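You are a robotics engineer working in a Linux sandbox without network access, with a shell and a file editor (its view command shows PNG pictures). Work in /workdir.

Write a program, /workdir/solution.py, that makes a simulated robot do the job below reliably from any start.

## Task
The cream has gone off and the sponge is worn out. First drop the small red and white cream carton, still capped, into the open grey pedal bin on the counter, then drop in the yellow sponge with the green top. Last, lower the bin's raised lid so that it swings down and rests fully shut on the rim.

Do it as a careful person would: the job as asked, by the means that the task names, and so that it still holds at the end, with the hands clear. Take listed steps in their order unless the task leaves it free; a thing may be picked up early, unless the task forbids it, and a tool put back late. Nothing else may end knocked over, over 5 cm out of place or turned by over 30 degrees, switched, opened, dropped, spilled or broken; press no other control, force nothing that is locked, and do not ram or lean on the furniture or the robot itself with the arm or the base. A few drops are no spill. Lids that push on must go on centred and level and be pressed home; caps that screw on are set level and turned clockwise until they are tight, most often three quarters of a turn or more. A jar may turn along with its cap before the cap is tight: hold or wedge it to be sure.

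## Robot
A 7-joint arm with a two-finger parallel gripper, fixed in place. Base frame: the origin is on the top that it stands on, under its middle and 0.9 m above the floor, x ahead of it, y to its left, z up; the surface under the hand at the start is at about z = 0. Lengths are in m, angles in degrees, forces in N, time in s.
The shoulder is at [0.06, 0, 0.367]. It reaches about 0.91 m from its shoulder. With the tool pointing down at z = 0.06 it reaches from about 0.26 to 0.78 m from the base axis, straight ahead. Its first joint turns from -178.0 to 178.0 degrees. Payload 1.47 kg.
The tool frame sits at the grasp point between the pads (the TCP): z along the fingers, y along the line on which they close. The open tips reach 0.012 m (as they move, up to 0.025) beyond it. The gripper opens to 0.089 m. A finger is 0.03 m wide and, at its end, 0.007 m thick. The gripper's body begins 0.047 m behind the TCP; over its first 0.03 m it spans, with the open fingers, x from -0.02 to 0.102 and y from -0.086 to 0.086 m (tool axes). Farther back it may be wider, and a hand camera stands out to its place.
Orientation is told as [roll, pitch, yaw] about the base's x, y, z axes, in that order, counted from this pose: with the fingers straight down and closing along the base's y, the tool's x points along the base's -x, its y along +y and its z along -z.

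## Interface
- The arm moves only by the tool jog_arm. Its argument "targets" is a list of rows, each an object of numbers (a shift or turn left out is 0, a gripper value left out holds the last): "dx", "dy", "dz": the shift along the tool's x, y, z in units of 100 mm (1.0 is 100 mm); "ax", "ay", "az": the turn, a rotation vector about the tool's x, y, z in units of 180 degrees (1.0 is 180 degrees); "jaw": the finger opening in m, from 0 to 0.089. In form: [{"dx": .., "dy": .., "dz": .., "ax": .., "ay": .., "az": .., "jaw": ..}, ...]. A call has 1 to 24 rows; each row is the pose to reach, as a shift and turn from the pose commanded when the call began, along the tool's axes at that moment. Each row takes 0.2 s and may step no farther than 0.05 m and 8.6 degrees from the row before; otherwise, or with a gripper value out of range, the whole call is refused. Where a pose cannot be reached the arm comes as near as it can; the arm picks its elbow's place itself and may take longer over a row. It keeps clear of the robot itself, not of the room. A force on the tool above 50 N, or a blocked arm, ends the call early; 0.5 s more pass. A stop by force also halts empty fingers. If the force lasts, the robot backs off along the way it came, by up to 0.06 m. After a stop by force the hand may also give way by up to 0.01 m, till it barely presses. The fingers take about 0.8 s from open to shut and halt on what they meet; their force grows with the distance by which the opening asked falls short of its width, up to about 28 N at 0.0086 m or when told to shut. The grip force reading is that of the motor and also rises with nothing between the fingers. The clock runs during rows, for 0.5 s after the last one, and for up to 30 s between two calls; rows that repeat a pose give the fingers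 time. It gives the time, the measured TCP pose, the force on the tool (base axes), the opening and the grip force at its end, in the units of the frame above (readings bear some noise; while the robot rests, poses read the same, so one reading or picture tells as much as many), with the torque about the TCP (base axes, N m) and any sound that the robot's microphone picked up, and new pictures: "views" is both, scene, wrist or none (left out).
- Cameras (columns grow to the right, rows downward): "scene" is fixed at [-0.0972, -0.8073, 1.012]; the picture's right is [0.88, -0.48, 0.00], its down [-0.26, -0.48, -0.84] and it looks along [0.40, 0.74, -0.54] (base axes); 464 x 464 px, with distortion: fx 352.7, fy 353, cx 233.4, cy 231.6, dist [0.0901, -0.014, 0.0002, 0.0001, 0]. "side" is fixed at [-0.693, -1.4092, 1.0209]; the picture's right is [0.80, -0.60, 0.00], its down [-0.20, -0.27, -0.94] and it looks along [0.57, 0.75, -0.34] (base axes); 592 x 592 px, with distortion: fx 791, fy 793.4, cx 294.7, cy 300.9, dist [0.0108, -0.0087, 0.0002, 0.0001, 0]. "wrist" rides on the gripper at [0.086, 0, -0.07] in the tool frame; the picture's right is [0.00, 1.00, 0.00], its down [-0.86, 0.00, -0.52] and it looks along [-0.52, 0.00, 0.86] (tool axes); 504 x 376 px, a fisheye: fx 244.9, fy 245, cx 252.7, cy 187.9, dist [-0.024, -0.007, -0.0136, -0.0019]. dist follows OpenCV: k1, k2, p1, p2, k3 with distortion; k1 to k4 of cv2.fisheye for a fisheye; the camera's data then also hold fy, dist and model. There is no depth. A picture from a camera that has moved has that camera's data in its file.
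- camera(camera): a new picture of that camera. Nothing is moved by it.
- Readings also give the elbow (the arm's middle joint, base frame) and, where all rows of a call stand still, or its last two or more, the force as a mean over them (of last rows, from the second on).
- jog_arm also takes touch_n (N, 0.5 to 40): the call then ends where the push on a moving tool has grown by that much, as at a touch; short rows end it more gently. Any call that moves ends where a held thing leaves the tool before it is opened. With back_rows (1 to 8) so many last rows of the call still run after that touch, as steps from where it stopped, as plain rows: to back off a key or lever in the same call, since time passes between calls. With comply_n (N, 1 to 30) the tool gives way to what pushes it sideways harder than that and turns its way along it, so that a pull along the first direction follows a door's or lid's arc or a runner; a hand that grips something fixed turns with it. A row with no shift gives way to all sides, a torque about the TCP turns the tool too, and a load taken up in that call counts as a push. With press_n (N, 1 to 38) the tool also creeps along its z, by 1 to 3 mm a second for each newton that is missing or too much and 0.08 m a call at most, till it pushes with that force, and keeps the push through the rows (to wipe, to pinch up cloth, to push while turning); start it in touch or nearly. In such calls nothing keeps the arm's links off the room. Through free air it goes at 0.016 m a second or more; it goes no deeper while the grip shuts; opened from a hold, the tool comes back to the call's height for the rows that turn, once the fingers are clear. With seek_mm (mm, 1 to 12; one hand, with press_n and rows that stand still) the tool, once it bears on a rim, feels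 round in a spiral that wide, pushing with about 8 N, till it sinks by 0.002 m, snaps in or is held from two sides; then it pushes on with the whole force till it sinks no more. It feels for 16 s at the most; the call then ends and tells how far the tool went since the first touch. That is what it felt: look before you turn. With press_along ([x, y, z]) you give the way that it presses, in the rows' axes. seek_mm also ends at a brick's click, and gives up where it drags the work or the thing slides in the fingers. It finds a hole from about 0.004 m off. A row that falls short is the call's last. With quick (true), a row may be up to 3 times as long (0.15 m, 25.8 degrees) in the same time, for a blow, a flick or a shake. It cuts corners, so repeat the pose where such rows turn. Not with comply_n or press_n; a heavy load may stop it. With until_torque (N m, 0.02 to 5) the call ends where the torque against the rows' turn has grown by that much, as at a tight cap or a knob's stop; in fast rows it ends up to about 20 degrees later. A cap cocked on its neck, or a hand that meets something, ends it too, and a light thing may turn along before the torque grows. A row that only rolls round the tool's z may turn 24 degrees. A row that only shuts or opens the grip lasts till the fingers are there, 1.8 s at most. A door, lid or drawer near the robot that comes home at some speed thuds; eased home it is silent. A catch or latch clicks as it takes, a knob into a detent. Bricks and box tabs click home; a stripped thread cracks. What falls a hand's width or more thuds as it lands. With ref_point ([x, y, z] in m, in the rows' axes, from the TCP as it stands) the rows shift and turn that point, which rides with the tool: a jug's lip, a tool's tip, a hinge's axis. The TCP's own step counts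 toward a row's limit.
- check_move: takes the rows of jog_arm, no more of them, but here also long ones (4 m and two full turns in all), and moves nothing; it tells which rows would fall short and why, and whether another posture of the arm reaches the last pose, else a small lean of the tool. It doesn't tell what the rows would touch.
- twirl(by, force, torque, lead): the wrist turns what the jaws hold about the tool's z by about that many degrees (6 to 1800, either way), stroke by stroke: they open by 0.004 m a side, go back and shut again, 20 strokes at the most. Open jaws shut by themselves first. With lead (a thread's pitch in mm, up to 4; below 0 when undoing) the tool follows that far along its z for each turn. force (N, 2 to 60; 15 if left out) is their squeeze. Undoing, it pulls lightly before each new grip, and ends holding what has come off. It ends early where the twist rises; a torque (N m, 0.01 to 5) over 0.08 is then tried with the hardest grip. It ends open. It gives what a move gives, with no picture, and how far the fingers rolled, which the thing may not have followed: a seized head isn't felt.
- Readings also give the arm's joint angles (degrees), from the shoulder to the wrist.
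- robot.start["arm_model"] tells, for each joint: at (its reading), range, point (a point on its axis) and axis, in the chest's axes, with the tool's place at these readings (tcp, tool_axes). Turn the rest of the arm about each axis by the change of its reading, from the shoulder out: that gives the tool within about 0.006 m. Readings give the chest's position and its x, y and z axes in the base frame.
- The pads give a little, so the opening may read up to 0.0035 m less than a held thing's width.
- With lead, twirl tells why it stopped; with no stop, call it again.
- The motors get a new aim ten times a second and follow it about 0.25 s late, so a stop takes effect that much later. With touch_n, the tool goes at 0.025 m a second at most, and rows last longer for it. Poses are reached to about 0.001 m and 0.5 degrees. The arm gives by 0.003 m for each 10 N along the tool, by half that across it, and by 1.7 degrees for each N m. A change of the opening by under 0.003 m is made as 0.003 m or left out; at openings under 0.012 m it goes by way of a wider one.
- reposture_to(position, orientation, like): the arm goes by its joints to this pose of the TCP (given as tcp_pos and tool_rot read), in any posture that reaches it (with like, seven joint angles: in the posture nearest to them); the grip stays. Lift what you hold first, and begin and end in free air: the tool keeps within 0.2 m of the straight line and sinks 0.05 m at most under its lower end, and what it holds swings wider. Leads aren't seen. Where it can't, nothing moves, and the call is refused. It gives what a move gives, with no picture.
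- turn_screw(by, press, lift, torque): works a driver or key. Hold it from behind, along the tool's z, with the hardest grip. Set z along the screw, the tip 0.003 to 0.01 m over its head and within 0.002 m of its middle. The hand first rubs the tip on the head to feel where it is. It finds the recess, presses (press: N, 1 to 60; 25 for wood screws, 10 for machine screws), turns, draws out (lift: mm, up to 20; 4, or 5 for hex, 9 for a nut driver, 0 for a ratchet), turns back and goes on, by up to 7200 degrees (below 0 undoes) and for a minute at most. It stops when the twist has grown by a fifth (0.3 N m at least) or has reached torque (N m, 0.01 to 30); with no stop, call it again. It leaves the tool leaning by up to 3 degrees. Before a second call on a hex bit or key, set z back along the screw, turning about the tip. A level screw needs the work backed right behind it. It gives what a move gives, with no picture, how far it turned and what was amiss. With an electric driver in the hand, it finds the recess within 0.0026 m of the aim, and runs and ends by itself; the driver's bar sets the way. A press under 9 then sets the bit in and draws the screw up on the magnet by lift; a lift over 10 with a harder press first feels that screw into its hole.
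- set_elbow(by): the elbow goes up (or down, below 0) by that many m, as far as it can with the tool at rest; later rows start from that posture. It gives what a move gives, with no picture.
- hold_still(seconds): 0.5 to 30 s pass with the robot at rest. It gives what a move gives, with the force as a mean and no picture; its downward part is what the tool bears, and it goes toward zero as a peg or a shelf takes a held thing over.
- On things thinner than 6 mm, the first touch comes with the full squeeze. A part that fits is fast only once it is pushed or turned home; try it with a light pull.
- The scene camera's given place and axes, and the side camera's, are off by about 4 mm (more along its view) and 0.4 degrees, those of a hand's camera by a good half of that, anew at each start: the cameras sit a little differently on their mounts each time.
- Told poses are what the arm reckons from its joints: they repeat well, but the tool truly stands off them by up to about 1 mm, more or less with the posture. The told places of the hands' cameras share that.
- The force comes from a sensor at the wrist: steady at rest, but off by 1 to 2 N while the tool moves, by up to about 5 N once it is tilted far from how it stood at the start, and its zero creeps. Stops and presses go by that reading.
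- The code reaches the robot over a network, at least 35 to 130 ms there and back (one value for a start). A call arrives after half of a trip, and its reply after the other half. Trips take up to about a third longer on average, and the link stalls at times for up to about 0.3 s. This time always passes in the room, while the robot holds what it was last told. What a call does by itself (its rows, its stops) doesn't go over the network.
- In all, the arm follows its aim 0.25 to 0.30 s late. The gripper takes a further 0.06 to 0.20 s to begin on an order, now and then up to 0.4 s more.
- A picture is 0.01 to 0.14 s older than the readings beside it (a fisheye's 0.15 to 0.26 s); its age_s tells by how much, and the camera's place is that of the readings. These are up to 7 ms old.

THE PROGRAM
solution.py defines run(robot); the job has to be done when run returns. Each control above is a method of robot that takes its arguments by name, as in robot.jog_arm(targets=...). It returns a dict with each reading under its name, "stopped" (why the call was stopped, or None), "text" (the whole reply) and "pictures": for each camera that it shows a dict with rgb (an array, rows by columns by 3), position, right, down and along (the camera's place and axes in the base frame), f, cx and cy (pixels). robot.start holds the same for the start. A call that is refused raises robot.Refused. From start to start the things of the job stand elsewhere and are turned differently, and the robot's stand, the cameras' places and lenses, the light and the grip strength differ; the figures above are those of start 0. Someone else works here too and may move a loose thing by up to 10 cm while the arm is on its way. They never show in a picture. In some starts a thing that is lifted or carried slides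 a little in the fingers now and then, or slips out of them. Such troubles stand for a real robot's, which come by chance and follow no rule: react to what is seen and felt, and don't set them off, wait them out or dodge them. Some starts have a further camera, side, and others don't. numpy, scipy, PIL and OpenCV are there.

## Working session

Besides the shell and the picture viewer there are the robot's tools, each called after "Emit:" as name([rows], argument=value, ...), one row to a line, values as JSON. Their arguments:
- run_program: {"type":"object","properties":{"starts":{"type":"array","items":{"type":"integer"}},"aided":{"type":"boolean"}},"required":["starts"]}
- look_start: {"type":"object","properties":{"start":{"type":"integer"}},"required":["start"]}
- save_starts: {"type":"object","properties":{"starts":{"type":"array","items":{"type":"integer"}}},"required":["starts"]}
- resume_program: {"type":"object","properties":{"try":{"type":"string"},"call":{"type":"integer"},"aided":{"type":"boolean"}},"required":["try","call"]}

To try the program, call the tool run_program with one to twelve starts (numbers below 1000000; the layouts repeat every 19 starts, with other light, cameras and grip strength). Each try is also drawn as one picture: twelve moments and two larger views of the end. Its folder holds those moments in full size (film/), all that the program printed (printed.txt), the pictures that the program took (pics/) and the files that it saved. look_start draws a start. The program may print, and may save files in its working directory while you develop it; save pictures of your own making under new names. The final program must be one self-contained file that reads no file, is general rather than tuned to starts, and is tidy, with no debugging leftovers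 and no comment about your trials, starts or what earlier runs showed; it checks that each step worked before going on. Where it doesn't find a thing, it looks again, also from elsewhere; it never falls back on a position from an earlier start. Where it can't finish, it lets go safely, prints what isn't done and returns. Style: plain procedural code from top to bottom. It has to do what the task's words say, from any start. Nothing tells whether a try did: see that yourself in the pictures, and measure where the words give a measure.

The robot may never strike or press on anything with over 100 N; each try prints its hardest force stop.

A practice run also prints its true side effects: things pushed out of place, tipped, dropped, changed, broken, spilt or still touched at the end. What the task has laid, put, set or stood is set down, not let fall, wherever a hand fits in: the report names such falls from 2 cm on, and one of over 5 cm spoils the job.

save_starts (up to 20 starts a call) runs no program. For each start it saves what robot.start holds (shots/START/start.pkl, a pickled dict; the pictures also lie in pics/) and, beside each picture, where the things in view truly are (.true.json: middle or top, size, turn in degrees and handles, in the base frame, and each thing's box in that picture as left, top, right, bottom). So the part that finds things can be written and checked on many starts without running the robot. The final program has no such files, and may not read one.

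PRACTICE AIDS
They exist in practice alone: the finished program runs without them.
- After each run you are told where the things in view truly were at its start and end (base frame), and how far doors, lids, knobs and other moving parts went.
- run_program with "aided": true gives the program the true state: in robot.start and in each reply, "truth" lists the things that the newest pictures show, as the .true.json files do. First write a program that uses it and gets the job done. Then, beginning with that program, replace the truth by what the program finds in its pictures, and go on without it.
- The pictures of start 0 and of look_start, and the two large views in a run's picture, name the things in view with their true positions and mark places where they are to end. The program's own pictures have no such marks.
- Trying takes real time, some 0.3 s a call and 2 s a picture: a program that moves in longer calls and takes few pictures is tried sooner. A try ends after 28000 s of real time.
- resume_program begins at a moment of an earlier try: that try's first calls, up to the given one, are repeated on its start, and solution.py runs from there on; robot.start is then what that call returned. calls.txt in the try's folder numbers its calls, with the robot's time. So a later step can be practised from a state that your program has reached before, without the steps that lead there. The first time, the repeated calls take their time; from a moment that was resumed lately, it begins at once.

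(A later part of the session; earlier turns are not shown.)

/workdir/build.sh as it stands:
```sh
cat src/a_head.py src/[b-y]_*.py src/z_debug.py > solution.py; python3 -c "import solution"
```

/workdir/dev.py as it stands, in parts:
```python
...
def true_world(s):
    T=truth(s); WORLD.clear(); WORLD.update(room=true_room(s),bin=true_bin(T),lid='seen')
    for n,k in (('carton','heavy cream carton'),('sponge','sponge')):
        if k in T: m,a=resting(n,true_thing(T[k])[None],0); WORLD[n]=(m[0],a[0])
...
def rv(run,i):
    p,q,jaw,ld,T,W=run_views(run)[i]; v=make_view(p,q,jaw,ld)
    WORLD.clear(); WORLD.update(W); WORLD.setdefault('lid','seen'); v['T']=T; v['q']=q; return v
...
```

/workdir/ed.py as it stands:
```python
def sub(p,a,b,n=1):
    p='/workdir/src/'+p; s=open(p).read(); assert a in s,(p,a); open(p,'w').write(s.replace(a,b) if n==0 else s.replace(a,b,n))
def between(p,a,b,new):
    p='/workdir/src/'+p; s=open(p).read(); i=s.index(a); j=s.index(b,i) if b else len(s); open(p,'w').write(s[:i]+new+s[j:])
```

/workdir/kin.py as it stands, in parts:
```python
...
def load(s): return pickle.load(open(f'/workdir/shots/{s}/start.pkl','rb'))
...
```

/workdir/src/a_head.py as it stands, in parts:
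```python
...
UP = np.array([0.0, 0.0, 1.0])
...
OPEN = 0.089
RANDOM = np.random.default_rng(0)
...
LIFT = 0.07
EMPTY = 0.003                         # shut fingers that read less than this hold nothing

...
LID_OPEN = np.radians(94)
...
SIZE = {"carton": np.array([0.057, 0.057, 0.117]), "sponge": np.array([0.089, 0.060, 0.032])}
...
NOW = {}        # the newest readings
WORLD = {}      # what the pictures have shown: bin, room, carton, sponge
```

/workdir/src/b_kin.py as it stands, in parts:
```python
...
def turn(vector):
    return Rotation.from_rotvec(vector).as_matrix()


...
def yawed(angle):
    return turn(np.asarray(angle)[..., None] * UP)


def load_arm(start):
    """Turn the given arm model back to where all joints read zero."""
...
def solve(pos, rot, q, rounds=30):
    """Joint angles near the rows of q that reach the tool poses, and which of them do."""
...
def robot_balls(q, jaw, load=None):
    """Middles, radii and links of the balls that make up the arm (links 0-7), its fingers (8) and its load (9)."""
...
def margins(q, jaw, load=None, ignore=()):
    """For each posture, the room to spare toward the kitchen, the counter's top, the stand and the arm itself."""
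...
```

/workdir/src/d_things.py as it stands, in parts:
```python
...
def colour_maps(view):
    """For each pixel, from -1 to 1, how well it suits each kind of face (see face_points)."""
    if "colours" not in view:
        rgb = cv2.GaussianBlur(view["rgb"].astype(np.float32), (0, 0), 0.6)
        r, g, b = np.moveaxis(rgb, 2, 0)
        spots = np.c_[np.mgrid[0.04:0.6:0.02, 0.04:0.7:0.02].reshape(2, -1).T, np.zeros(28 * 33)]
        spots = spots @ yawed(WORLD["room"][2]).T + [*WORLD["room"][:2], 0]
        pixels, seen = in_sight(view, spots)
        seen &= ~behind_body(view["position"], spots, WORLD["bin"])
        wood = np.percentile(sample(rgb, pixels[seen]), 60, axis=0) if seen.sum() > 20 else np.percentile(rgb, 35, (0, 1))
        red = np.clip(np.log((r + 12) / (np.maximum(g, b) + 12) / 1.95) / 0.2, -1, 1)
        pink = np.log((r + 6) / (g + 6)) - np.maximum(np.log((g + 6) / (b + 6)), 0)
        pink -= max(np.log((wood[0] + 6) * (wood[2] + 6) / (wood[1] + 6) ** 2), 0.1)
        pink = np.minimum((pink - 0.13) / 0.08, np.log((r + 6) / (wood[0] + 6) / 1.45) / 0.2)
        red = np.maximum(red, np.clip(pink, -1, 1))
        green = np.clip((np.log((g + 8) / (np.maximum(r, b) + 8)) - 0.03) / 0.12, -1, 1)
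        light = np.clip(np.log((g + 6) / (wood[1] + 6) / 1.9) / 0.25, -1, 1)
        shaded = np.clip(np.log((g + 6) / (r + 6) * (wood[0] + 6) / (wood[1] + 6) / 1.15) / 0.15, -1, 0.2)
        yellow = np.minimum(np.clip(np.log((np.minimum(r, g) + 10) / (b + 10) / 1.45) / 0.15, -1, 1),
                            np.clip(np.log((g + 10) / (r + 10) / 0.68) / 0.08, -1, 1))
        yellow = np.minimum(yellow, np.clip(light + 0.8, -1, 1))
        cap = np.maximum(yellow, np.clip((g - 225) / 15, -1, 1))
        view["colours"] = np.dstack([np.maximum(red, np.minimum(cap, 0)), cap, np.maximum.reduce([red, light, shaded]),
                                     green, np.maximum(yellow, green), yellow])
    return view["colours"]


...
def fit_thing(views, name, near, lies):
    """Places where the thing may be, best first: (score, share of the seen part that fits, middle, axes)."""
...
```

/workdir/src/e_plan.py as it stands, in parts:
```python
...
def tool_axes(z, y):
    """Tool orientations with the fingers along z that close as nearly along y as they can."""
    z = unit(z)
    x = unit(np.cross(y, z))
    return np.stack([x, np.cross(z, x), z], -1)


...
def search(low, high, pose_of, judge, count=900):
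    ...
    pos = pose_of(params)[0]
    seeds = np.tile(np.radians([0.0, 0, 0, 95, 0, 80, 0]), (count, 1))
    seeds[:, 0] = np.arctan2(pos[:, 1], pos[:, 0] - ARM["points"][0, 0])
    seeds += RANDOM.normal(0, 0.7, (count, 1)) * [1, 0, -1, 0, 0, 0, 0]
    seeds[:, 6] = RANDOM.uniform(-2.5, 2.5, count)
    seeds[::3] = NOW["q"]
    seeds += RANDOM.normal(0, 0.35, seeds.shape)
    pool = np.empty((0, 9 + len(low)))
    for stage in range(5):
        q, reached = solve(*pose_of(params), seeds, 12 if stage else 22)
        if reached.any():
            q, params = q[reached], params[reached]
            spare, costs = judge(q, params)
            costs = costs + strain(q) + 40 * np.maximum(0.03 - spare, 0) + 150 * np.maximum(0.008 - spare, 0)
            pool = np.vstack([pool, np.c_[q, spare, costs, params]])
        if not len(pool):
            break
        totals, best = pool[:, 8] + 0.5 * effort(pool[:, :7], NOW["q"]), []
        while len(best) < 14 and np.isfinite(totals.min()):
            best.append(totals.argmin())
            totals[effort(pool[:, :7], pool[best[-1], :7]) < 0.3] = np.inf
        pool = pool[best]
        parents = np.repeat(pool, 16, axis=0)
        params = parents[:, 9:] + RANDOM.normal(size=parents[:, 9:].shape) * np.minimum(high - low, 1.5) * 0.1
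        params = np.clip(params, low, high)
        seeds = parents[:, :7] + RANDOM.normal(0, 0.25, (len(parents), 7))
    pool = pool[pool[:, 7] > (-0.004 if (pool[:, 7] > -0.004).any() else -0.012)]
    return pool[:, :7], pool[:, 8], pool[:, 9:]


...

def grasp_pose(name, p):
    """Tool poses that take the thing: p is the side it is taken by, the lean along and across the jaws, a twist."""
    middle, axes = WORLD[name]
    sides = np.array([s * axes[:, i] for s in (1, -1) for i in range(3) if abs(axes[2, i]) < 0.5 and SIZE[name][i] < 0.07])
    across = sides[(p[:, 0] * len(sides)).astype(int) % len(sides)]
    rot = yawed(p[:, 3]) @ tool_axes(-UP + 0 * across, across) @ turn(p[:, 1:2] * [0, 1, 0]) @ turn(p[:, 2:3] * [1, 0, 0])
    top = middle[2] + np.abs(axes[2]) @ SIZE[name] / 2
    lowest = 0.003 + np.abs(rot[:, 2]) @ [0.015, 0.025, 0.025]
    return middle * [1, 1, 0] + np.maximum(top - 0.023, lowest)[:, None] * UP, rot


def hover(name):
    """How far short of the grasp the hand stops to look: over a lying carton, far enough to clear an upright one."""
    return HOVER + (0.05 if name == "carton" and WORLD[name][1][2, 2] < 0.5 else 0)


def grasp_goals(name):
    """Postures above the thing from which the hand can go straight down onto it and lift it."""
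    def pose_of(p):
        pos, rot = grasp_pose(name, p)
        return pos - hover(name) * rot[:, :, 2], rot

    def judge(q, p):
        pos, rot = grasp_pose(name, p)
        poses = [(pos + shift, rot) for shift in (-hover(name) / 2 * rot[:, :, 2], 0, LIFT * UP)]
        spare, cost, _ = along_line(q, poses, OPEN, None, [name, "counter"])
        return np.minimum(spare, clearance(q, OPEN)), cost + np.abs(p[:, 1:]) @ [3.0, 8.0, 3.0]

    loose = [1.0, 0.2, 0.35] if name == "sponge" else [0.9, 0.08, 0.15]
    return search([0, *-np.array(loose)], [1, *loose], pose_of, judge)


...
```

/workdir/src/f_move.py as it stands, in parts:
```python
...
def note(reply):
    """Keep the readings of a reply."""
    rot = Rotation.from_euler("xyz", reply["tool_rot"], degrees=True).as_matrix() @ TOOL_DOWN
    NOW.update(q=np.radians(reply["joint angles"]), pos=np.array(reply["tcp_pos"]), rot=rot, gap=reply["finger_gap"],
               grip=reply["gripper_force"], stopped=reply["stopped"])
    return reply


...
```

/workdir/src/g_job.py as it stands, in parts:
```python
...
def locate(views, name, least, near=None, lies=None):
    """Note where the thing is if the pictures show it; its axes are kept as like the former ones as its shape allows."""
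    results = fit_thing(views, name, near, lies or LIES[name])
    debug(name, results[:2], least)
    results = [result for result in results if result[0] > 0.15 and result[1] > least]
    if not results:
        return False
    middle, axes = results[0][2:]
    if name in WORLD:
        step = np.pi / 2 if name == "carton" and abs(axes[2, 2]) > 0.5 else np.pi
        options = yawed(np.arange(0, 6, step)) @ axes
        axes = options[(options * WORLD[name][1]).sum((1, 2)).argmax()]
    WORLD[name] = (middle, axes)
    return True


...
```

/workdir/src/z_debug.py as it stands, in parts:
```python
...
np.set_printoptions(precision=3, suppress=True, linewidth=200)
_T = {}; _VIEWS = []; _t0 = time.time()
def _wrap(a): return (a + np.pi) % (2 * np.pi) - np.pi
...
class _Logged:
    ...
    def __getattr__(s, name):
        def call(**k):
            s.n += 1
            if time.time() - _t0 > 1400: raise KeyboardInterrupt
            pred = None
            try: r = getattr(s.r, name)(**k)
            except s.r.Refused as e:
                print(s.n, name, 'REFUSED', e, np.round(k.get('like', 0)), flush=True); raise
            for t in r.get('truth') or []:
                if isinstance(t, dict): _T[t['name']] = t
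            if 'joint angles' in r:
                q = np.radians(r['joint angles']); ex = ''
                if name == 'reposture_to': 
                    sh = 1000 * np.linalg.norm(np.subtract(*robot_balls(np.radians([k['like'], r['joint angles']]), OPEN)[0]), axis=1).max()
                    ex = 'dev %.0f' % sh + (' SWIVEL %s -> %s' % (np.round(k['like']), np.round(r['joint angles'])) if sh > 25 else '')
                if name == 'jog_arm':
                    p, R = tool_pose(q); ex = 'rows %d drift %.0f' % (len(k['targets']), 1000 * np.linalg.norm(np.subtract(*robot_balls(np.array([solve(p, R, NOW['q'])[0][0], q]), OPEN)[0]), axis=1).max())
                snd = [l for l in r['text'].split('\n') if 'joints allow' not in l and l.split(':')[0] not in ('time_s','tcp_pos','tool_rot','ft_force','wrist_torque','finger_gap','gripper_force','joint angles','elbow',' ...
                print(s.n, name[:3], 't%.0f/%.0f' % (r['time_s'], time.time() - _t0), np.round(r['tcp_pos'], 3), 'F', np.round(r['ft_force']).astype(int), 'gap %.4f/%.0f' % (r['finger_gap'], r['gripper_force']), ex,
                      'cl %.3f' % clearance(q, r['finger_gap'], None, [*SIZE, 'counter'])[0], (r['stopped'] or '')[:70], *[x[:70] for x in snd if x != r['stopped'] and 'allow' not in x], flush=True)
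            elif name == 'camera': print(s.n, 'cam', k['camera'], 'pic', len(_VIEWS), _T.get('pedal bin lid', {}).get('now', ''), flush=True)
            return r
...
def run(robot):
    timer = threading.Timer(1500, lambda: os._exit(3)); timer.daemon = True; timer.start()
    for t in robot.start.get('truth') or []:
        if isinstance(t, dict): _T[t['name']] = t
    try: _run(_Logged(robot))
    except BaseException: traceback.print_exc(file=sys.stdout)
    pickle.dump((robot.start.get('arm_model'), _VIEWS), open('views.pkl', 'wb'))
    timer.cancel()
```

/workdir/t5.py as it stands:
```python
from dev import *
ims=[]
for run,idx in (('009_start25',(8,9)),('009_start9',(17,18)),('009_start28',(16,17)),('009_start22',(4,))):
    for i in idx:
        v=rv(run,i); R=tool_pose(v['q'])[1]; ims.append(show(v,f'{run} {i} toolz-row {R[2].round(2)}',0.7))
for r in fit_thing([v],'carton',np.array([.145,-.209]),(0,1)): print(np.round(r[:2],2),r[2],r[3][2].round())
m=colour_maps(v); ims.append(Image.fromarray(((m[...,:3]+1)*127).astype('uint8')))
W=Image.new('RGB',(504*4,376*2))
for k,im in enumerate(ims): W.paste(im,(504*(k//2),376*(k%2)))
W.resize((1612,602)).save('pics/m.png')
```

View /workdir/pics/m.png

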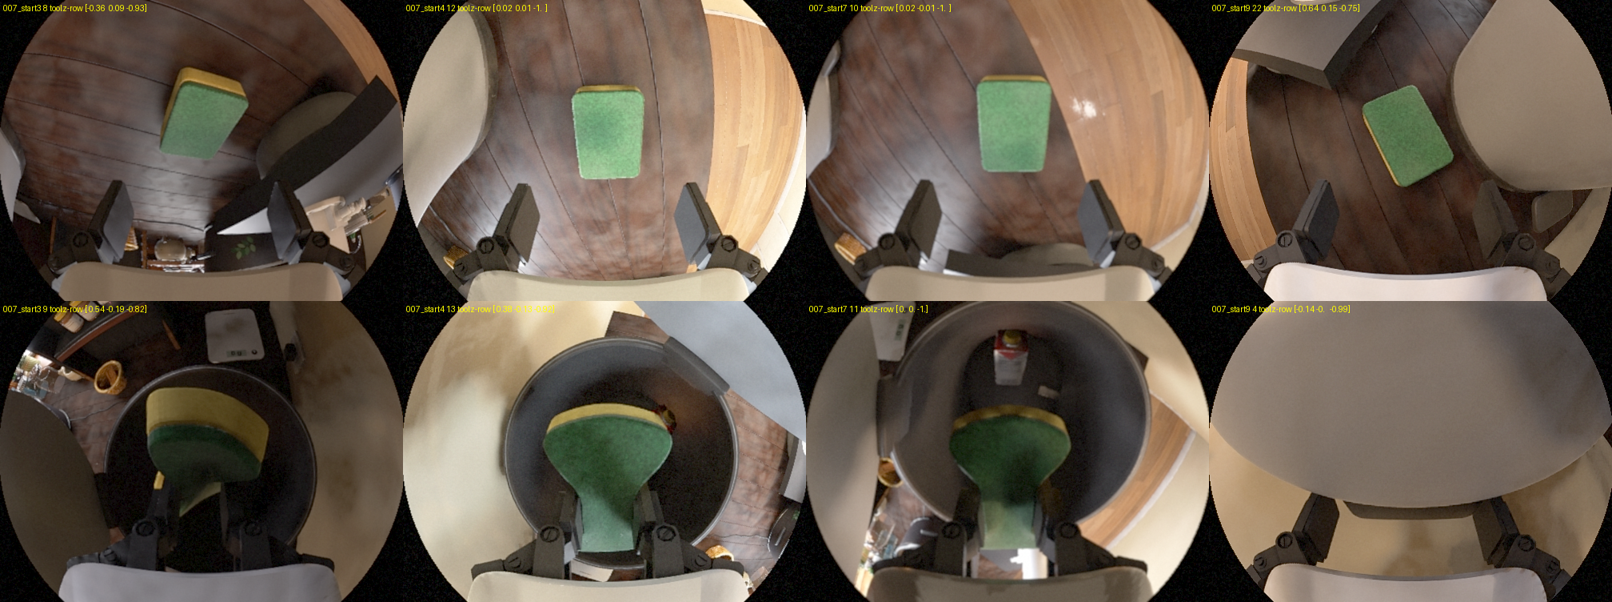

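```bash
cd /workdir; export OMP_NUM_THREADS=1 OPENBLAS_NUM_THREADS=1; sed -i 's/np.array(\[.145,-.209\])/np.array([.145,-.209,.06])/' t5.py; timeout 100 python3 t5.py; sed -n '/^[5-9] /p;/^1[0-6] /p' runs/009_start28/printed.txt | cut -c1-150
```

```text
[2.2  0.45] [ 0.141 -0.205  0.059] [0. 0. 1.]
[1.98 0.4 ] [ 0.14  -0.201  0.059] [0. 0. 1.]
[1.36 0.57] [ 0.085 -0.171  0.029] [0. 1. 0.]
[1.13 0.51] [ 0.067 -0.142  0.029] [0. 1. 0.]
5 rep t16/30 [ 0.219 -0.183  0.694] F [0 0 0] gap 0.0888/0 dev 2 cl 0.050 
6 cam wrist pic 3 -0.0
7 jog t27/65 [ 0.22  -0.182  0.694] F [0 0 0] gap 0.0888/0 rows 3 drift 0 cl 0.050 
8 rep t31/69 [ 0.395 -0.081  0.548] F [0 0 0] gap 0.0888/0 dev 1 cl 0.084 
9 rep t33/71 [ 0.473 -0.116  0.413] F [0 0 0] gap 0.0888/0 dev 1 cl 0.012 
10 cam wrist pic 4 -0.0
11 jog t35/77 [ 0.474 -0.117  0.393] F [0 0 0] gap 0.0888/0 rows 1 drift 0 cl 0.011 
12 jog t37/79 [ 0.479 -0.12   0.354] F [0 0 0] gap 0.0888/0 rows 2 drift 1 cl -0.002 
13 cam wrist pic 5 -0.0
14 jog t38/83 [ 0.48  -0.12   0.355] F [2 1 1] gap 0.0729/24 rows 3 drift 0 cl -0.009 
15 jog t44/90 [ 0.386 -0.021  0.581] F [ 7 -1  8] gap 0.0729/24 rows 24 drift 8 cl 0.090 
16 jog t47/95 [0.294 0.077 0.605] F [0 0 0] gap 0.0499/0 rows 12 drift 0 cl 0.025 stopped in row 12: the held thing left the tool; the commanded pose 
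```

View /workdir/pics/m.png

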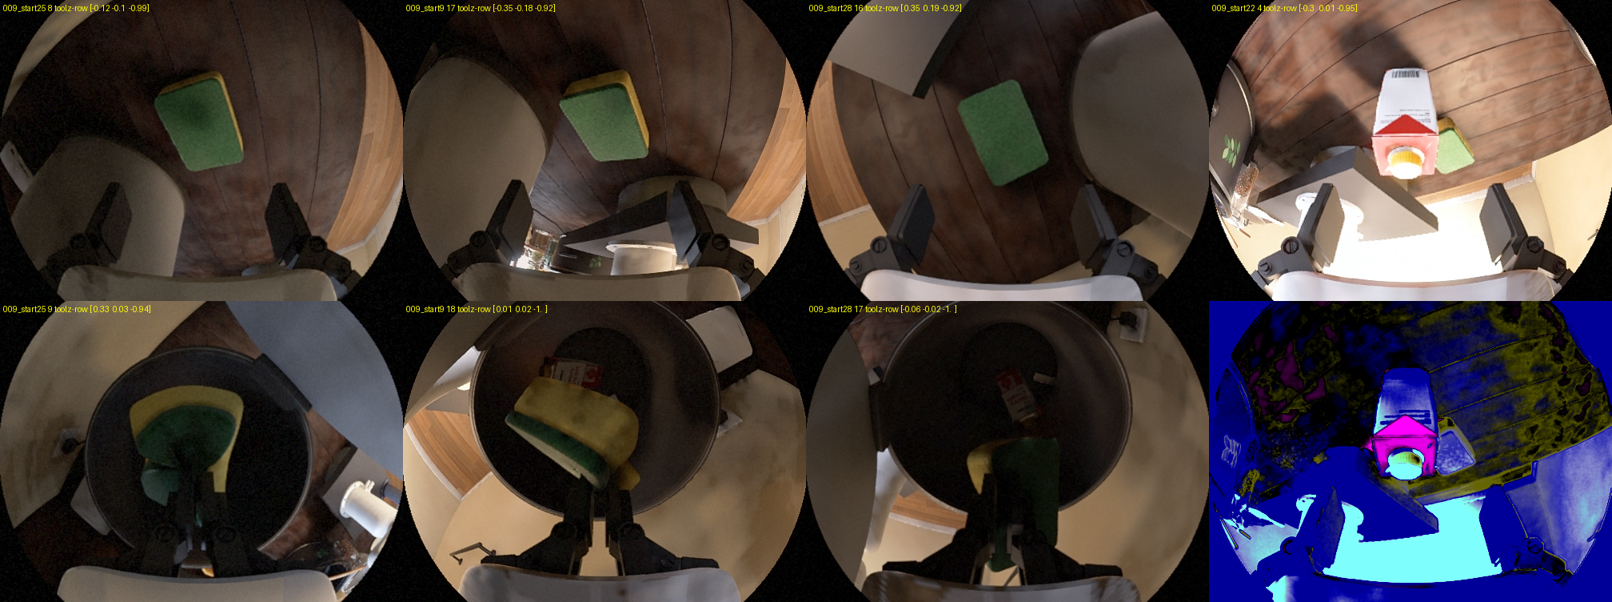

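```bash
cd /workdir; export OMP_NUM_THREADS=1 OPENBLAS_NUM_THREADS=1; python3 - <<'EOF'
from ed import *
sub('d_things.py','''        shaded = np.clip(np.log((g + 6) / (r + 6) * (wood[0] + 6) / (wood[1] + 6) / 1.15) / 0.15, -1, 0.2)
''','''        pale = np.log((g + 6) / (r + 6) * (wood[0] + 6) / (wood[1] + 6) / 1.15) / 0.15
        white = np.clip(pale, -1, np.clip((g - 150) / 40, 0.2, 1))
''')
sub('d_things.py','[red, light, shaded]','[red, light, white]')
sub('a_head.py','EMPTY = 0.003 ','EMPTY = 0.002 ')
sub('g_job.py','''    results = [result for result in results if result[0] > 0.15 and result[1] > least]
    if not results:
''','''    if not results or results[0][0] < 0.15 or results[0][1] < least:
''')
between('e_plan.py','def grasp_pose','def hover','''def grasp_pose(name, p):
    """Tool poses that take the thing.

    p is the side it is taken by, the lean along and across the jaws, a twist, and a shift along and across them.
    """
    middle, axes = WORLD[name]
    sides = np.array([s * axes[:, i] for s in (1, -1) for i in range(3) if abs(axes[2, i]) < 0.5 and SIZE[name][i] < 0.07])
    across = sides[(p[:, 0] * len(sides)).astype(int) % len(sides)]
    square = tool_axes(-UP + 0 * across, across)
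    rot = yawed(p[:, 3]) @ square @ turn(p[:, 1:2] * [0, 1, 0]) @ turn(p[:, 2:3] * [1, 0, 0])
    top = middle[2] + np.abs(axes[2]) @ SIZE[name] / 2
    lowest = 0.003 + np.abs(rot[:, 2]) @ [0.015, 0.025, 0.025]
    shift = np.einsum("nij,nj->ni", square[..., :2], p[:, 4:])
    return middle * [1, 1, 0] + shift + np.maximum(top - 0.023, lowest)[:, None] * UP, rot


''')
sub('e_plan.py','[3.0, 8.0, 3.0]','[3.0, 20.0, 10.0, 40.0, 60.0]')
sub('e_plan.py','loose = [1.0, 0.2, 0.35] if name == "sponge" else [0.9, 0.08, 0.15]','loose = [1.0, 0.2, 0.35, 0.018, 0.009] if name == "sponge" else [0.9, 0.08, 0.15, 0.01, 0.007]')
sub('e_plan.py','''        params = parents[:, 9:] + RANDOM.normal(size=parents[:, 9:].shape) * np.minimum(high - low, 1.5) * 0.1
''','''        params = parents[:, 9:] + RANDOM.normal(size=parents[:, 9:].shape) * np.minimum(high - low, 1.5) * 0.17 * 0.8 ** stage
''')
sub('e_plan.py','for stage in range(5):','for stage in range(7):')
# log to file
s=open('src/z_debug.py').read()
s=s.replace("_T = {};","_LOG = None\n_print = print\ndef print(*a, **k):\n    global _LOG\n    if _LOG is None: _LOG = open('log.txt', 'w')\n    _print(*a, file=_LOG, flush=True)\n    if a and str(a[0])[:4] in ('Not ', 'The '): _print(*a)\n_T = {};")
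s=s.replace("traceback.print_exc(file=sys.stdout)","traceback.print_exc(file=sys.stdout)")
s=s.replace("robot_balls(np.array([solve(p, R, NOW['q'])[0][0], q]), OPEN)[0]), axis=1).max())","robot_balls(np.array([solve(p, R, NOW['q'])[0][0], q]), OPEN)[0]), axis=1).max())\n                    if int(ex.split()[-1]) > 25: ex += ' DRIFT %s -> %s' % (np.degrees(NOW['q']).round(), np.round(r['joint angles']))")
open('src/z_debug.py','w').write(s)
EOF
cat > t6.py <<'EOF'
from dev import *
for s,n in ((9,'sponge'),(3,'sponge'),(6,'sponge'),(7,'carton'),(17,'carton'),(0,'carton'),(1,'carton'),(2,'carton')):
    S=load(s); load_arm(S); note(dict(S,stopped=None)); true_world(s); NOW['load']=None
    if n=='sponge': WORLD.pop('carton'); WORLD['bin'][3]=LID_OPEN
    for rep in range(3):
        t=time.time(); q,c,p=grasp_goals(n); k=c.argmin(); pos,rot=grasp_pose(n,p[k:k+1]); qq=solve(pos,rot,q[k])[0]
        print(s,n,'cost %.1f'%c[k],np.degrees(p[k,1:4]).round(),(p[k,4:]*1000).round(),np.degrees(qq[0]).round(),margins(qq,OPEN,None,[n,'counter'])[0],'%.1fs'%(time.time()-t))
v=rv('009_start22',4)
for r in fit_thing([v],'carton',np.array([.145,-.209,.06]),(0,1)): print(np.round(r[:2],2),r[2],r[3][2].round())
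EOF
timeout 300 python3 t6.py
```

```text
9 sponge cost 6.7 [-23.   1.  -1.] [1. 9.] [-92.  26.  38. 158. -40.  31.  28.] [-0.01   0.037  0.023  0.037] 2.4s
9 sponge cost 6.3 [-12.   2.  -0.] [-0.  9.] [-37.  15.  -1. 169.  16.   8. -13.] [-0.007  0.056  0.007  0.038] 2.2s
9 sponge cost 6.7 [-19.   4.  -0.] [-12.   9.] [-33.  16.  -7. 165.  18.  19. -17.] [-0.003  0.044  0.009  0.05 ] 2.2s
3 sponge cost 4.6 [-28.  -0.   0.] [ 9. -9.] [-81.  24. -29. 156.  67.  39.  -3.] [0.104 0.027 0.001 0.078] 2.3s
3 sponge cost 4.7 [-31.  -0.   3.] [-0. -9.] [-67.  31. -42. 154.  70.  51.  -7.] [0.105 0.019 0.002 0.083] 2.4s
3 sponge cost 4.7 [-20.  -0.  -0.] [10. -9.] [-99.  18.  -6. 160.  65.  22.   3.] [0.104 0.042 0.    0.062] 2.4s
6 sponge cost 2.9 [ 9. -1. -2.] [-9. -7.] [-132.   85.   71.   78.  -75.   79. -148.] [0.011 0.061 0.158 0.121] 1.7s
6 sponge cost 3.0 [ 5. -2. -1.] [-8. -9.] [-128.   70.   51.   84.  -56.   61. -153.] [0.009 0.061 0.175 0.117] 1.7s
6 sponge cost 3.0 [-9.  2. -0.] [2. 8.] [-133.   84.   70.   80.  -74.   79.   30.] [0.007 0.061 0.159 0.121] 1.6s
7 carton cost 2.1 [-7. -0. -0.] [10. -6.] [ 68.   1.  19. 164.   9.  21.  21.] [0.09  0.125 0.008 0.041] 2.1s
7 carton cost 2.0 [-4. -0.  0.] [10. -5.] [124.  -0. -36. 167.   6.  17.  24.] [0.094 0.126 0.008 0.049] 2.2s
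7 carton cost 2.1 [-4. -0.  0.] [10. -5.] [ 71.  -0.  17. 167.   7.  18.  23.] [0.093 0.126 0.009 0.037] 2.1s
17 carton cost 1.8 [7. 0. 0.] [-10.   0.] [ 141.    1.  -49.  164.    9.   22. -166.] [0.04  0.125 0.013 0.058] 2.0s
17 carton cost 1.8 [-2.  0.  0.] [ 9. -0.] [119.  -1. -28. 169.   0.  14.  23.] [0.014 0.126 0.012 0.041] 2.0s
17 carton cost 1.8 [6. 0. 1.] [-10.  -0.] [ 110.    0.  -19.  165.    7.   21. -164.] [0.042 0.126 0.014 0.052] 2.1s
0 carton cost 1.4 [-4. -0. -1.] [ 1. -3.] [  15.    7.   -1.  160.   -7.   10. -148.] [0.014 0.126 0.111 0.065] 2.2s
0 carton cost 1.4 [-3. -0. -0.] [6. 3.] [  11.    7.    4.  159.   -7.   12. -147.] [0.015 0.126 0.111 0.065] 2.1s
0 carton cost 1.3 [-4. -0.  1.] [ 2. -1.] [  15.    7.   -0.  160.   -8.   10. -149.] [0.015 0.126 0.111 0.065] 2.5s
1 carton cost 1.8 [-19.   0.   0.] [4. 1.] [-73.  -2.   2. 167.  18.  33.  14.] [0.085 0.105 0.021 0.042] 2.1s
1 carton cost 1.9 [-16.   0.  -0.] [-0. -4.] [-78.  -5.  11. 170.  21.  29.  16.] [0.073 0.112 0.018 0.031] 2.2s
1 carton cost 2.0 [-24.   0.  -1.] [ 1. -1.] [-19.   1. -53. 164.  21.  38.  12.] [0.084 0.097 0.018 0.059] 2.1s
2 carton cost 1.3 [-7. -0.  0.] [-3.  1.] [  68.   11.   -9.  154.  -15.   10. -125.] [0.018 0.125 0.053 0.083] 2.3s
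2 carton cost 1.3 [5. 0. 0.] [-2.  2.] [ 65.  11.  -6. 154. -11.  11.  51.] [0.022 0.126 0.074 0.082] 2.2s
2 carton cost 1.4 [5. 0. 1.] [-1. -4.] [ 61.  11.  -2. 153. -13.  12.  53.] [0.018 0.125 0.077 0.084] 2.3s
[2.96 0.59] [ 0.143 -0.206  0.059] [0. 0. 1.]
[2.79 0.55] [ 0.139 -0.205  0.059] [0. 0. 1.]
[2.07 0.77] [ 0.101 -0.198  0.029] [0. 1. 0.]
[1.42 0.58] [ 0.072 -0.159  0.029] [0. 1. 0.]
```

```bash
cd /workdir && ls && cat build.sh && wc -l src/*.py && cat src/a_head.py src/b_kin.py
```

```text
an_post.py
an_post2.py
arm.py
build.sh
carve.py
crop.py
dev.py
ed.py
exp_post.py
kin.py
o0.txt
o1.txt
ortho.py
ov.py
pics
poses.pkl
replay.py
runs
shots
solution.py
src
src_v1
start0
t.py
t2.py
t3.py
t4.py
t5.py
t6.py
tab.py
tab2.py
cat src/a_head.py src/[b-y]_*.py src/z_debug.py > solution.py; python3 -c "import solution"
   67 src/a_head.py
  187 src/b_kin.py
  260 src/c_see.py
  112 src/d_things.py
  332 src/e_plan.py
   81 src/f_move.py
  269 src/g_job.py
   64 src/z_debug.py
 1372 total
"""Drop the cream carton, then the sponge, into the pedal bin and shut its lid.

The bin, its lid, the counter's corner and the two things are found by fitting their shapes to the pictures.
Every move is checked beforehand against a model of the arm and of what stands round it.
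Lengths are in m, angles in radians, places in the base frame unless a comment says otherwise.
"""
import cv2
import numpy as np
from scipy.sparse.csgraph import dijkstra
from scipy.spatial.transform import Rotation

UP = np.array([0.0, 0.0, 1.0])
TOOL_DOWN = np.diag([-1.0, 1.0, -1.0])
OPEN = 0.089
RANDOM = np.random.default_rng(0)
# Joint angles (degrees) between which the arm is neither stretched out, bent far back nor folded onto its own hand.
EASY_RANGE = np.array([[-180, -47, -180, 33, -180, -75, -180], [180, 180, 180, 180, 180, 150, 180]])[..., None]
SWEEP = np.array([0.6, 0.6, 0.4, 0.45, 0.2, 0.25, 0.08])        # about how far each joint swings the arm, per radian

TIP_REACH = 0.024                     # from the TCP to the shut fingers' tips
HOVER = 0.10                          # how far short of a grasp the hand stops to look
LIFT = 0.07
EMPTY = 0.002                         # shut fingers that read less than this hold nothing

BIN_RADIUS, BODY_RADIUS, LID_RADIUS = 0.125, 0.122, 0.127
BIN_HEIGHT, RIM_HEIGHT, BAND_HEIGHT, FOOT_HEIGHT, HINGE_HEIGHT = 0.345, 0.343, 0.332, 0.016, 0.349
TAB_END = 0.271                       # from the hinge to the end of the lid's tab
LID_OPEN = np.radians(94)
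LID_ANGLES = np.radians([94, 0, 85, 76])        # where the lid can come to rest
BIN_SEEN = 0.38                       # the share of its outline that has to show

SIZE = {"carton": np.array([0.057, 0.057, 0.117]), "sponge": np.array([0.089, 0.060, 0.032])}
LIES = {"carton": (0, 1), "sponge": (0, 1, 2)}                  # quarter turns by which a thing may lie tipped

# The arm as balls: link (7 is the tool), middle in the link's frame, radius.
ARM_BALLS = np.array([
    [0, 0, 0, 0, .052], [0, 0, .07, 0, .055],
    [1, 0, .075, .055, .055], [1, 0, .07, .11, .055], [1, 0, .01, .11, .055], [1, 0, 0, .18, .048],
    [2, 0, 0, -.06, .048], [2, .0525, .025, 0, .05], [2, .0525, -.02, 0, .05],
    [3, 0, -.06, 0, .05], [3, -.04, -.065, .045, .048], [3, -.0775, -.055, .085, .052],
    [3, -.0775, 0, .085, .052], [3, -.0775, 0, .14, .048],
    [4, 0, 0, -.16, .048], [4, 0, -.025, -.12, .04], [4, 0, -.055, -.08, .036], [4, 0, -.06, -.04, .036],
    [4, 0, -.05, 0, .042], [4, 0, .015, 0, .045],
    [5, -.04, 0, 0, .048], [5, -.076, 0, -.005, .048], [5, -.076, 0, .045, .043], [5, -.076, 0, .09, .043],
    [7, 0, -.016, -.12, .038], [7, 0, .016, -.12, .038], [7, 0, -.028, -.075, .031], [7, 0, .028, -.075, .031],
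    [7, -.044, 0, -.10, .031], [7, .088, 0, -.082, .025], [7, .058, 0, -.108, .018]])

# The robot's plate, its pedestal, its camera mast and the mast's head: middle and half sizes.
STAND_BOXES = [(0, .04, .085, .145, .17, .018), (0, .04, .035, .10, .10, .035),
               (-.106, .17, .48, .03, .03, .40), (-.06, .17, .84, .065, .06, .06)]

# The kitchen's furniture, from the counter's front corner at the side wall (x inward, y along the counter):
# x, y, half sizes in x and y, height, skew.
COUNTER_DEPTH = 0.88
KITCHEN_BOXES = [(.76, .50, .07, .185, .462, .19),       # spice rack
                 (.645, .56, .06, .06, .085, 0),         # basket
                 (.755, .142, .12, .09, .027, 0),        # scale
                 (.55, .02, .05, .025, .18, 0),          # socket and plug
                 (.62, 1.24, .28, .50, .20, 0),          # slow cooker
                 (.60, 1.50, .30, .50, .32, 0),          # crockery
                 (.83, 1.30, .07, .60, .44, 0)]          # window sill

ARM = {}        # the arm's geometry, from robot.start
NOW = {}        # the newest readings
WORLD = {}      # what the pictures have shown: bin, room, carton, sponge


# ---------------------------------------------------------------- geometry of the arm

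def turn(vector):
    return Rotation.from_rotvec(vector).as_matrix()


def unit(v):
    return v / (np.linalg.norm(v, axis=-1, keepdims=True) + 1e-12)


def level(angle):
    """Level unit vectors at these bearings."""
    return np.stack([np.cos(angle), np.sin(angle), np.zeros_like(angle)], -1)


def yawed(angle):
    return turn(np.asarray(angle)[..., None] * UP)


def load_arm(start):
    """Turn the given arm model back to where all joints read zero."""
    model, chest = start["arm_model"], np.array(start["chest position"])
    points = np.vstack([model["point"], model["tcp"]]) + chest
    axes, tool = unit(np.array(model["axis"])), np.array(model["tool_axes"]).T
    for j in range(7):
        back = turn(-np.radians(model["at"][j]) * axes[j])
        points[j + 1:] = (points[j + 1:] - points[j]) @ back.T + points[j]
        axes[j + 1:] = axes[j + 1:] @ back.T
        tool = back @ tool
    skew = np.cross(np.eye(3), axes[:, None])
    ARM.update(points=points, axes=axes, skew=skew, skew2=skew @ skew, tool=Rotation.from_matrix(tool).as_matrix(),
               limits=np.radians(np.clip(np.array(model["range"]) + [4, -4], *EASY_RANGE)))


def link_frames(q):
    """Axes and origins of the seven links and the tool, for each row of joint angles."""
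    q = np.atleast_2d(q)
    axes, origins = np.empty((len(q), 8, 3, 3)), np.empty((len(q), 8, 3))
    rot, origins[:, 0] = np.eye(3), ARM["points"][0]
    for j in range(7):
        angle = q[:, j, None, None]
        rot = rot @ (np.eye(3) + np.sin(angle) * ARM["skew"][j] + (1 - np.cos(angle)) * ARM["skew2"][j])
        axes[:, j] = rot
        origins[:, j + 1] = origins[:, j] + rot @ (ARM["points"][j + 1] - ARM["points"][j])
    axes[:, 7] = rot @ ARM["tool"]
    return axes, origins


def tool_pose(q):
    axes, origins = link_frames(q)
    return origins[0, 7], axes[0, 7]


def solve(pos, rot, q, rounds=30):
    """Joint angles near the rows of q that reach the tool poses, and which of them do."""
    q = np.array(np.atleast_2d(q))
    for _ in range(rounds):
        axes, origins = link_frames(q)
        twist = Rotation.from_matrix(rot @ axes[:, 7].transpose(0, 2, 1)).as_rotvec()
        error = np.hstack([pos - origins[:, 7], 0.3 * twist])
        if np.abs(error).max() < 1e-4:
            break
        spin = np.einsum("njab,jb->nja", axes[:, :7], ARM["axes"])
        jac = np.concatenate([np.cross(spin, origins[:, 7:] - origins[:, :7]), 0.3 * spin], 2)
        step = (jac @ np.linalg.solve(jac.transpose(0, 2, 1) @ jac + 2e-4 * np.eye(6), error[..., None]))[..., 0]
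        q += step * np.minimum(1, 0.5 / (np.abs(step).max(1, keepdims=True) + 1e-9))
        q = np.clip(q, ARM["limits"][:, 0], ARM["limits"][:, 1])
    return q, np.linalg.norm(error, axis=1) < 1e-3


def robot_balls(q, jaw, load=None):
    """Middles, radii and links of the balls that make up the arm (links 0-7), its fingers (8) and its load (9)."""
    fingers = [[8, x, side * (jaw / 2 + y), z - (OPEN - jaw) * k, r] for side in (-1, 1) for x, y, z, r, k in
               ((0, .022, -.058, .021, -.05), (0, .012, -.032, .016, -.13), (-.008, .005, -.012, .008, -.13),
                (.008, .005, -.012, .008, -.13), (-.009, .004, .006, .006, -.13), (.009, .004, .006, .006, -.13))]
    balls = np.vstack([ARM_BALLS, fingers] + ([] if load is None else [np.c_[np.full(len(load), 9), load]]))
    link = balls[:, 0].astype(int)
    axes, origins = link_frames(q)
    middles = np.empty((len(axes), len(balls), 3), np.float32)
    for frame in range(8):
        part = np.minimum(link, 7) == frame
        middles[:, part] = origins[:, None, frame] + balls[part, 1:4] @ axes[:, frame].transpose(0, 2, 1)
    return middles, np.float32(balls[:, 4]), link


def load_balls(name, middle, axes):
    """Balls (x, y, z, radius) round a thing whose middle and axes are given in the tool frame."""
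    if name == "carton":
        local = np.array([[0, 0, z, .040] for z in (-.048, -.02, .01, .040)])
    else:
        local = np.array([[x, y, 0, .023] for x in (-.028, 0, .028) for y in (-.014, .014)])
    return np.c_[middle + local[:, :3] @ axes.T, local[:, 3]]


# ---------------------------------------------------------------- what is in the way

def lid_frame(bin_pose):
    """The hinge's middle, and the lid's axes: toward the tab, along the hinge, out of its top."""
    x, y, bearing, angle = np.moveaxis(np.asarray(bin_pose, float), -1, 0)
    back = level(bearing)
    hinge = np.stack([x, y, np.full_like(x, HINGE_HEIGHT)], -1) + BIN_RADIUS * back
    cos, sin = np.cos(angle)[..., None], np.sin(angle)[..., None]
    along, top = sin * UP - cos * back, cos * UP + sin * back
    return hinge, np.stack([along, np.cross(top, along), top], -1)


def coordinates(points, origin, axes):
    """The points' x, y and z in another frame, each as an array."""
    local = np.float32(axes).T @ (points.reshape(-1, 3) - np.float32(origin)).T
    return local.reshape(3, *points.shape[:-1])


def outside(*beyond):
    """Distance from a box or a section, given how far past each pair of its sides a point lies."""
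    return np.sqrt(sum(np.maximum(b, 0) ** 2 for b in beyond)) + np.minimum(np.maximum.reduce(beyond), 0)


def box_distance(points, middle, half, axes=np.eye(3)):
    return outside(*(np.abs(c) - float(h) for c, h in zip(coordinates(points, middle, axes), half)))


def lid_distance(points, bin_pose):
    along, across, above = coordinates(points, *lid_frame(bin_pose))
    radial = np.hypot(along - BIN_RADIUS, across)
    dome = 0.012 + 0.020 * np.clip(1 - (radial / BIN_RADIUS) ** 2, 0, 1)
    disc = outside(radial - BIN_RADIUS - 0.003, np.maximum(above - dome, -0.004 - above))
    return np.minimum(disc, outside(np.abs(along - TAB_END + 0.015) - 0.015, np.abs(across) - 0.04,
                                    np.abs(above - 0.002) - 0.004))


def in_room(points):
    """How far the points lie inward from the counter's front edge and out from the side wall, and how high."""
    x, y, bearing = WORLD["room"]
    return coordinates(points, [x, y, 0], yawed(bearing))


def room_distance(points, ignore):
    """Distance of the points from all that stands on the counter, and from the walls."""
    found = [np.ones(points.shape[:-1], np.float32)]
    if "room" in WORLD:
        inward, along, height = in_room(points)
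        found += [along, COUNTER_DEPTH - inward]
        found += [outside(np.abs(inward + skew * (along - y) - x) - half_x, np.abs(along - y) - half_y, height - top)
                  for x, y, half_x, half_y, top, skew in KITCHEN_BOXES]
    if "bin" in WORLD:
        x, y, bearing, _ = WORLD["bin"]
        back, side, height = coordinates(points, [x, y, 0], yawed(bearing))
        radial = np.hypot(back, side)
        found.append(outside(np.abs(radial - BIN_RADIUS + 0.004) - 0.005, height - BIN_HEIGHT))
        found.append(outside(np.abs(back + 0.145) - 0.03, np.abs(side) - 0.045, height - 0.035))      # the pedal
        if WORLD["lid"] == "unsure":
            found.append(outside(radial - 0.19, np.abs(height - 0.485) - 0.14))
        elif WORLD["lid"] == "swung":
            found += [lid_distance(points, [x, y, bearing, angle]) for angle in np.linspace(0, LID_OPEN, 8)]
        elif "lid" not in ignore:
            found.append(lid_distance(points, WORLD["bin"]))
    for name in SIZE:
        if name in WORLD and name not in ignore:
            middle, axes = WORLD[name]
            found.append(box_distance(points, middle, SIZE[name] / 2 + [0, 0, 0.016 * (name == "carton")], axes))
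    return np.minimum.reduce(found)


def margins(q, jaw, load=None, ignore=()):
    """For each posture, the room to spare toward the kitchen, the counter's top, the stand and the arm itself."""
    middles, radii, link = robot_balls(q, jaw, load)
    x, y, z = coordinates(middles, np.zeros(3), np.eye(3))
    parts = [link < 5, link < 8]
    spare = room_distance(middles, ignore) - radii - np.select(parts, [0.022, 0.012], 0.004)
    counter = z - radii - np.where(link < 8, 0.012, -1 if "counter" in ignore else 0.004)
    column = outside(np.hypot(x - 0.06, y) - 0.05, z - 0.33) + (link < 3)
    stand = [outside(np.abs(x - a) - da, np.abs(y - b) - db, np.abs(z - c) - dc) for a, b, c, da, db, dc in STAND_BOXES]
    stand = np.minimum.reduce(stand + [column]) - radii - np.select(parts, [0.035, 0.02], 0.008) + (link < 2)
    first, second = np.nonzero(((link[:, None] < 2) & (link > 3)) | ((link[:, None] < 4) & (link > 4))
                               | ((link[:, None] == 4) & (link > 6)))
    keep = (radii[second] > 0.01) | ((link[first] < 2) & (radii[second] < 0.007))
    first, second = first[keep], second[keep]
    own = np.sqrt(sum((c[:, first] - c[:, second]) ** 2 for c in (x, y, z))) - radii[first] - radii[second]
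    own = np.where(link[first] == 4, 3 * (own - 0.008), own - 0.025)
    return np.stack([part.min(1) for part in (spare, counter, stand, own)], 1)


def clearance(q, jaw, load=None, ignore=()):
    """The least room to spare once each part has its safety margin; below zero is unsafe."""
    return margins(q, jaw, load, ignore).min(1)
```

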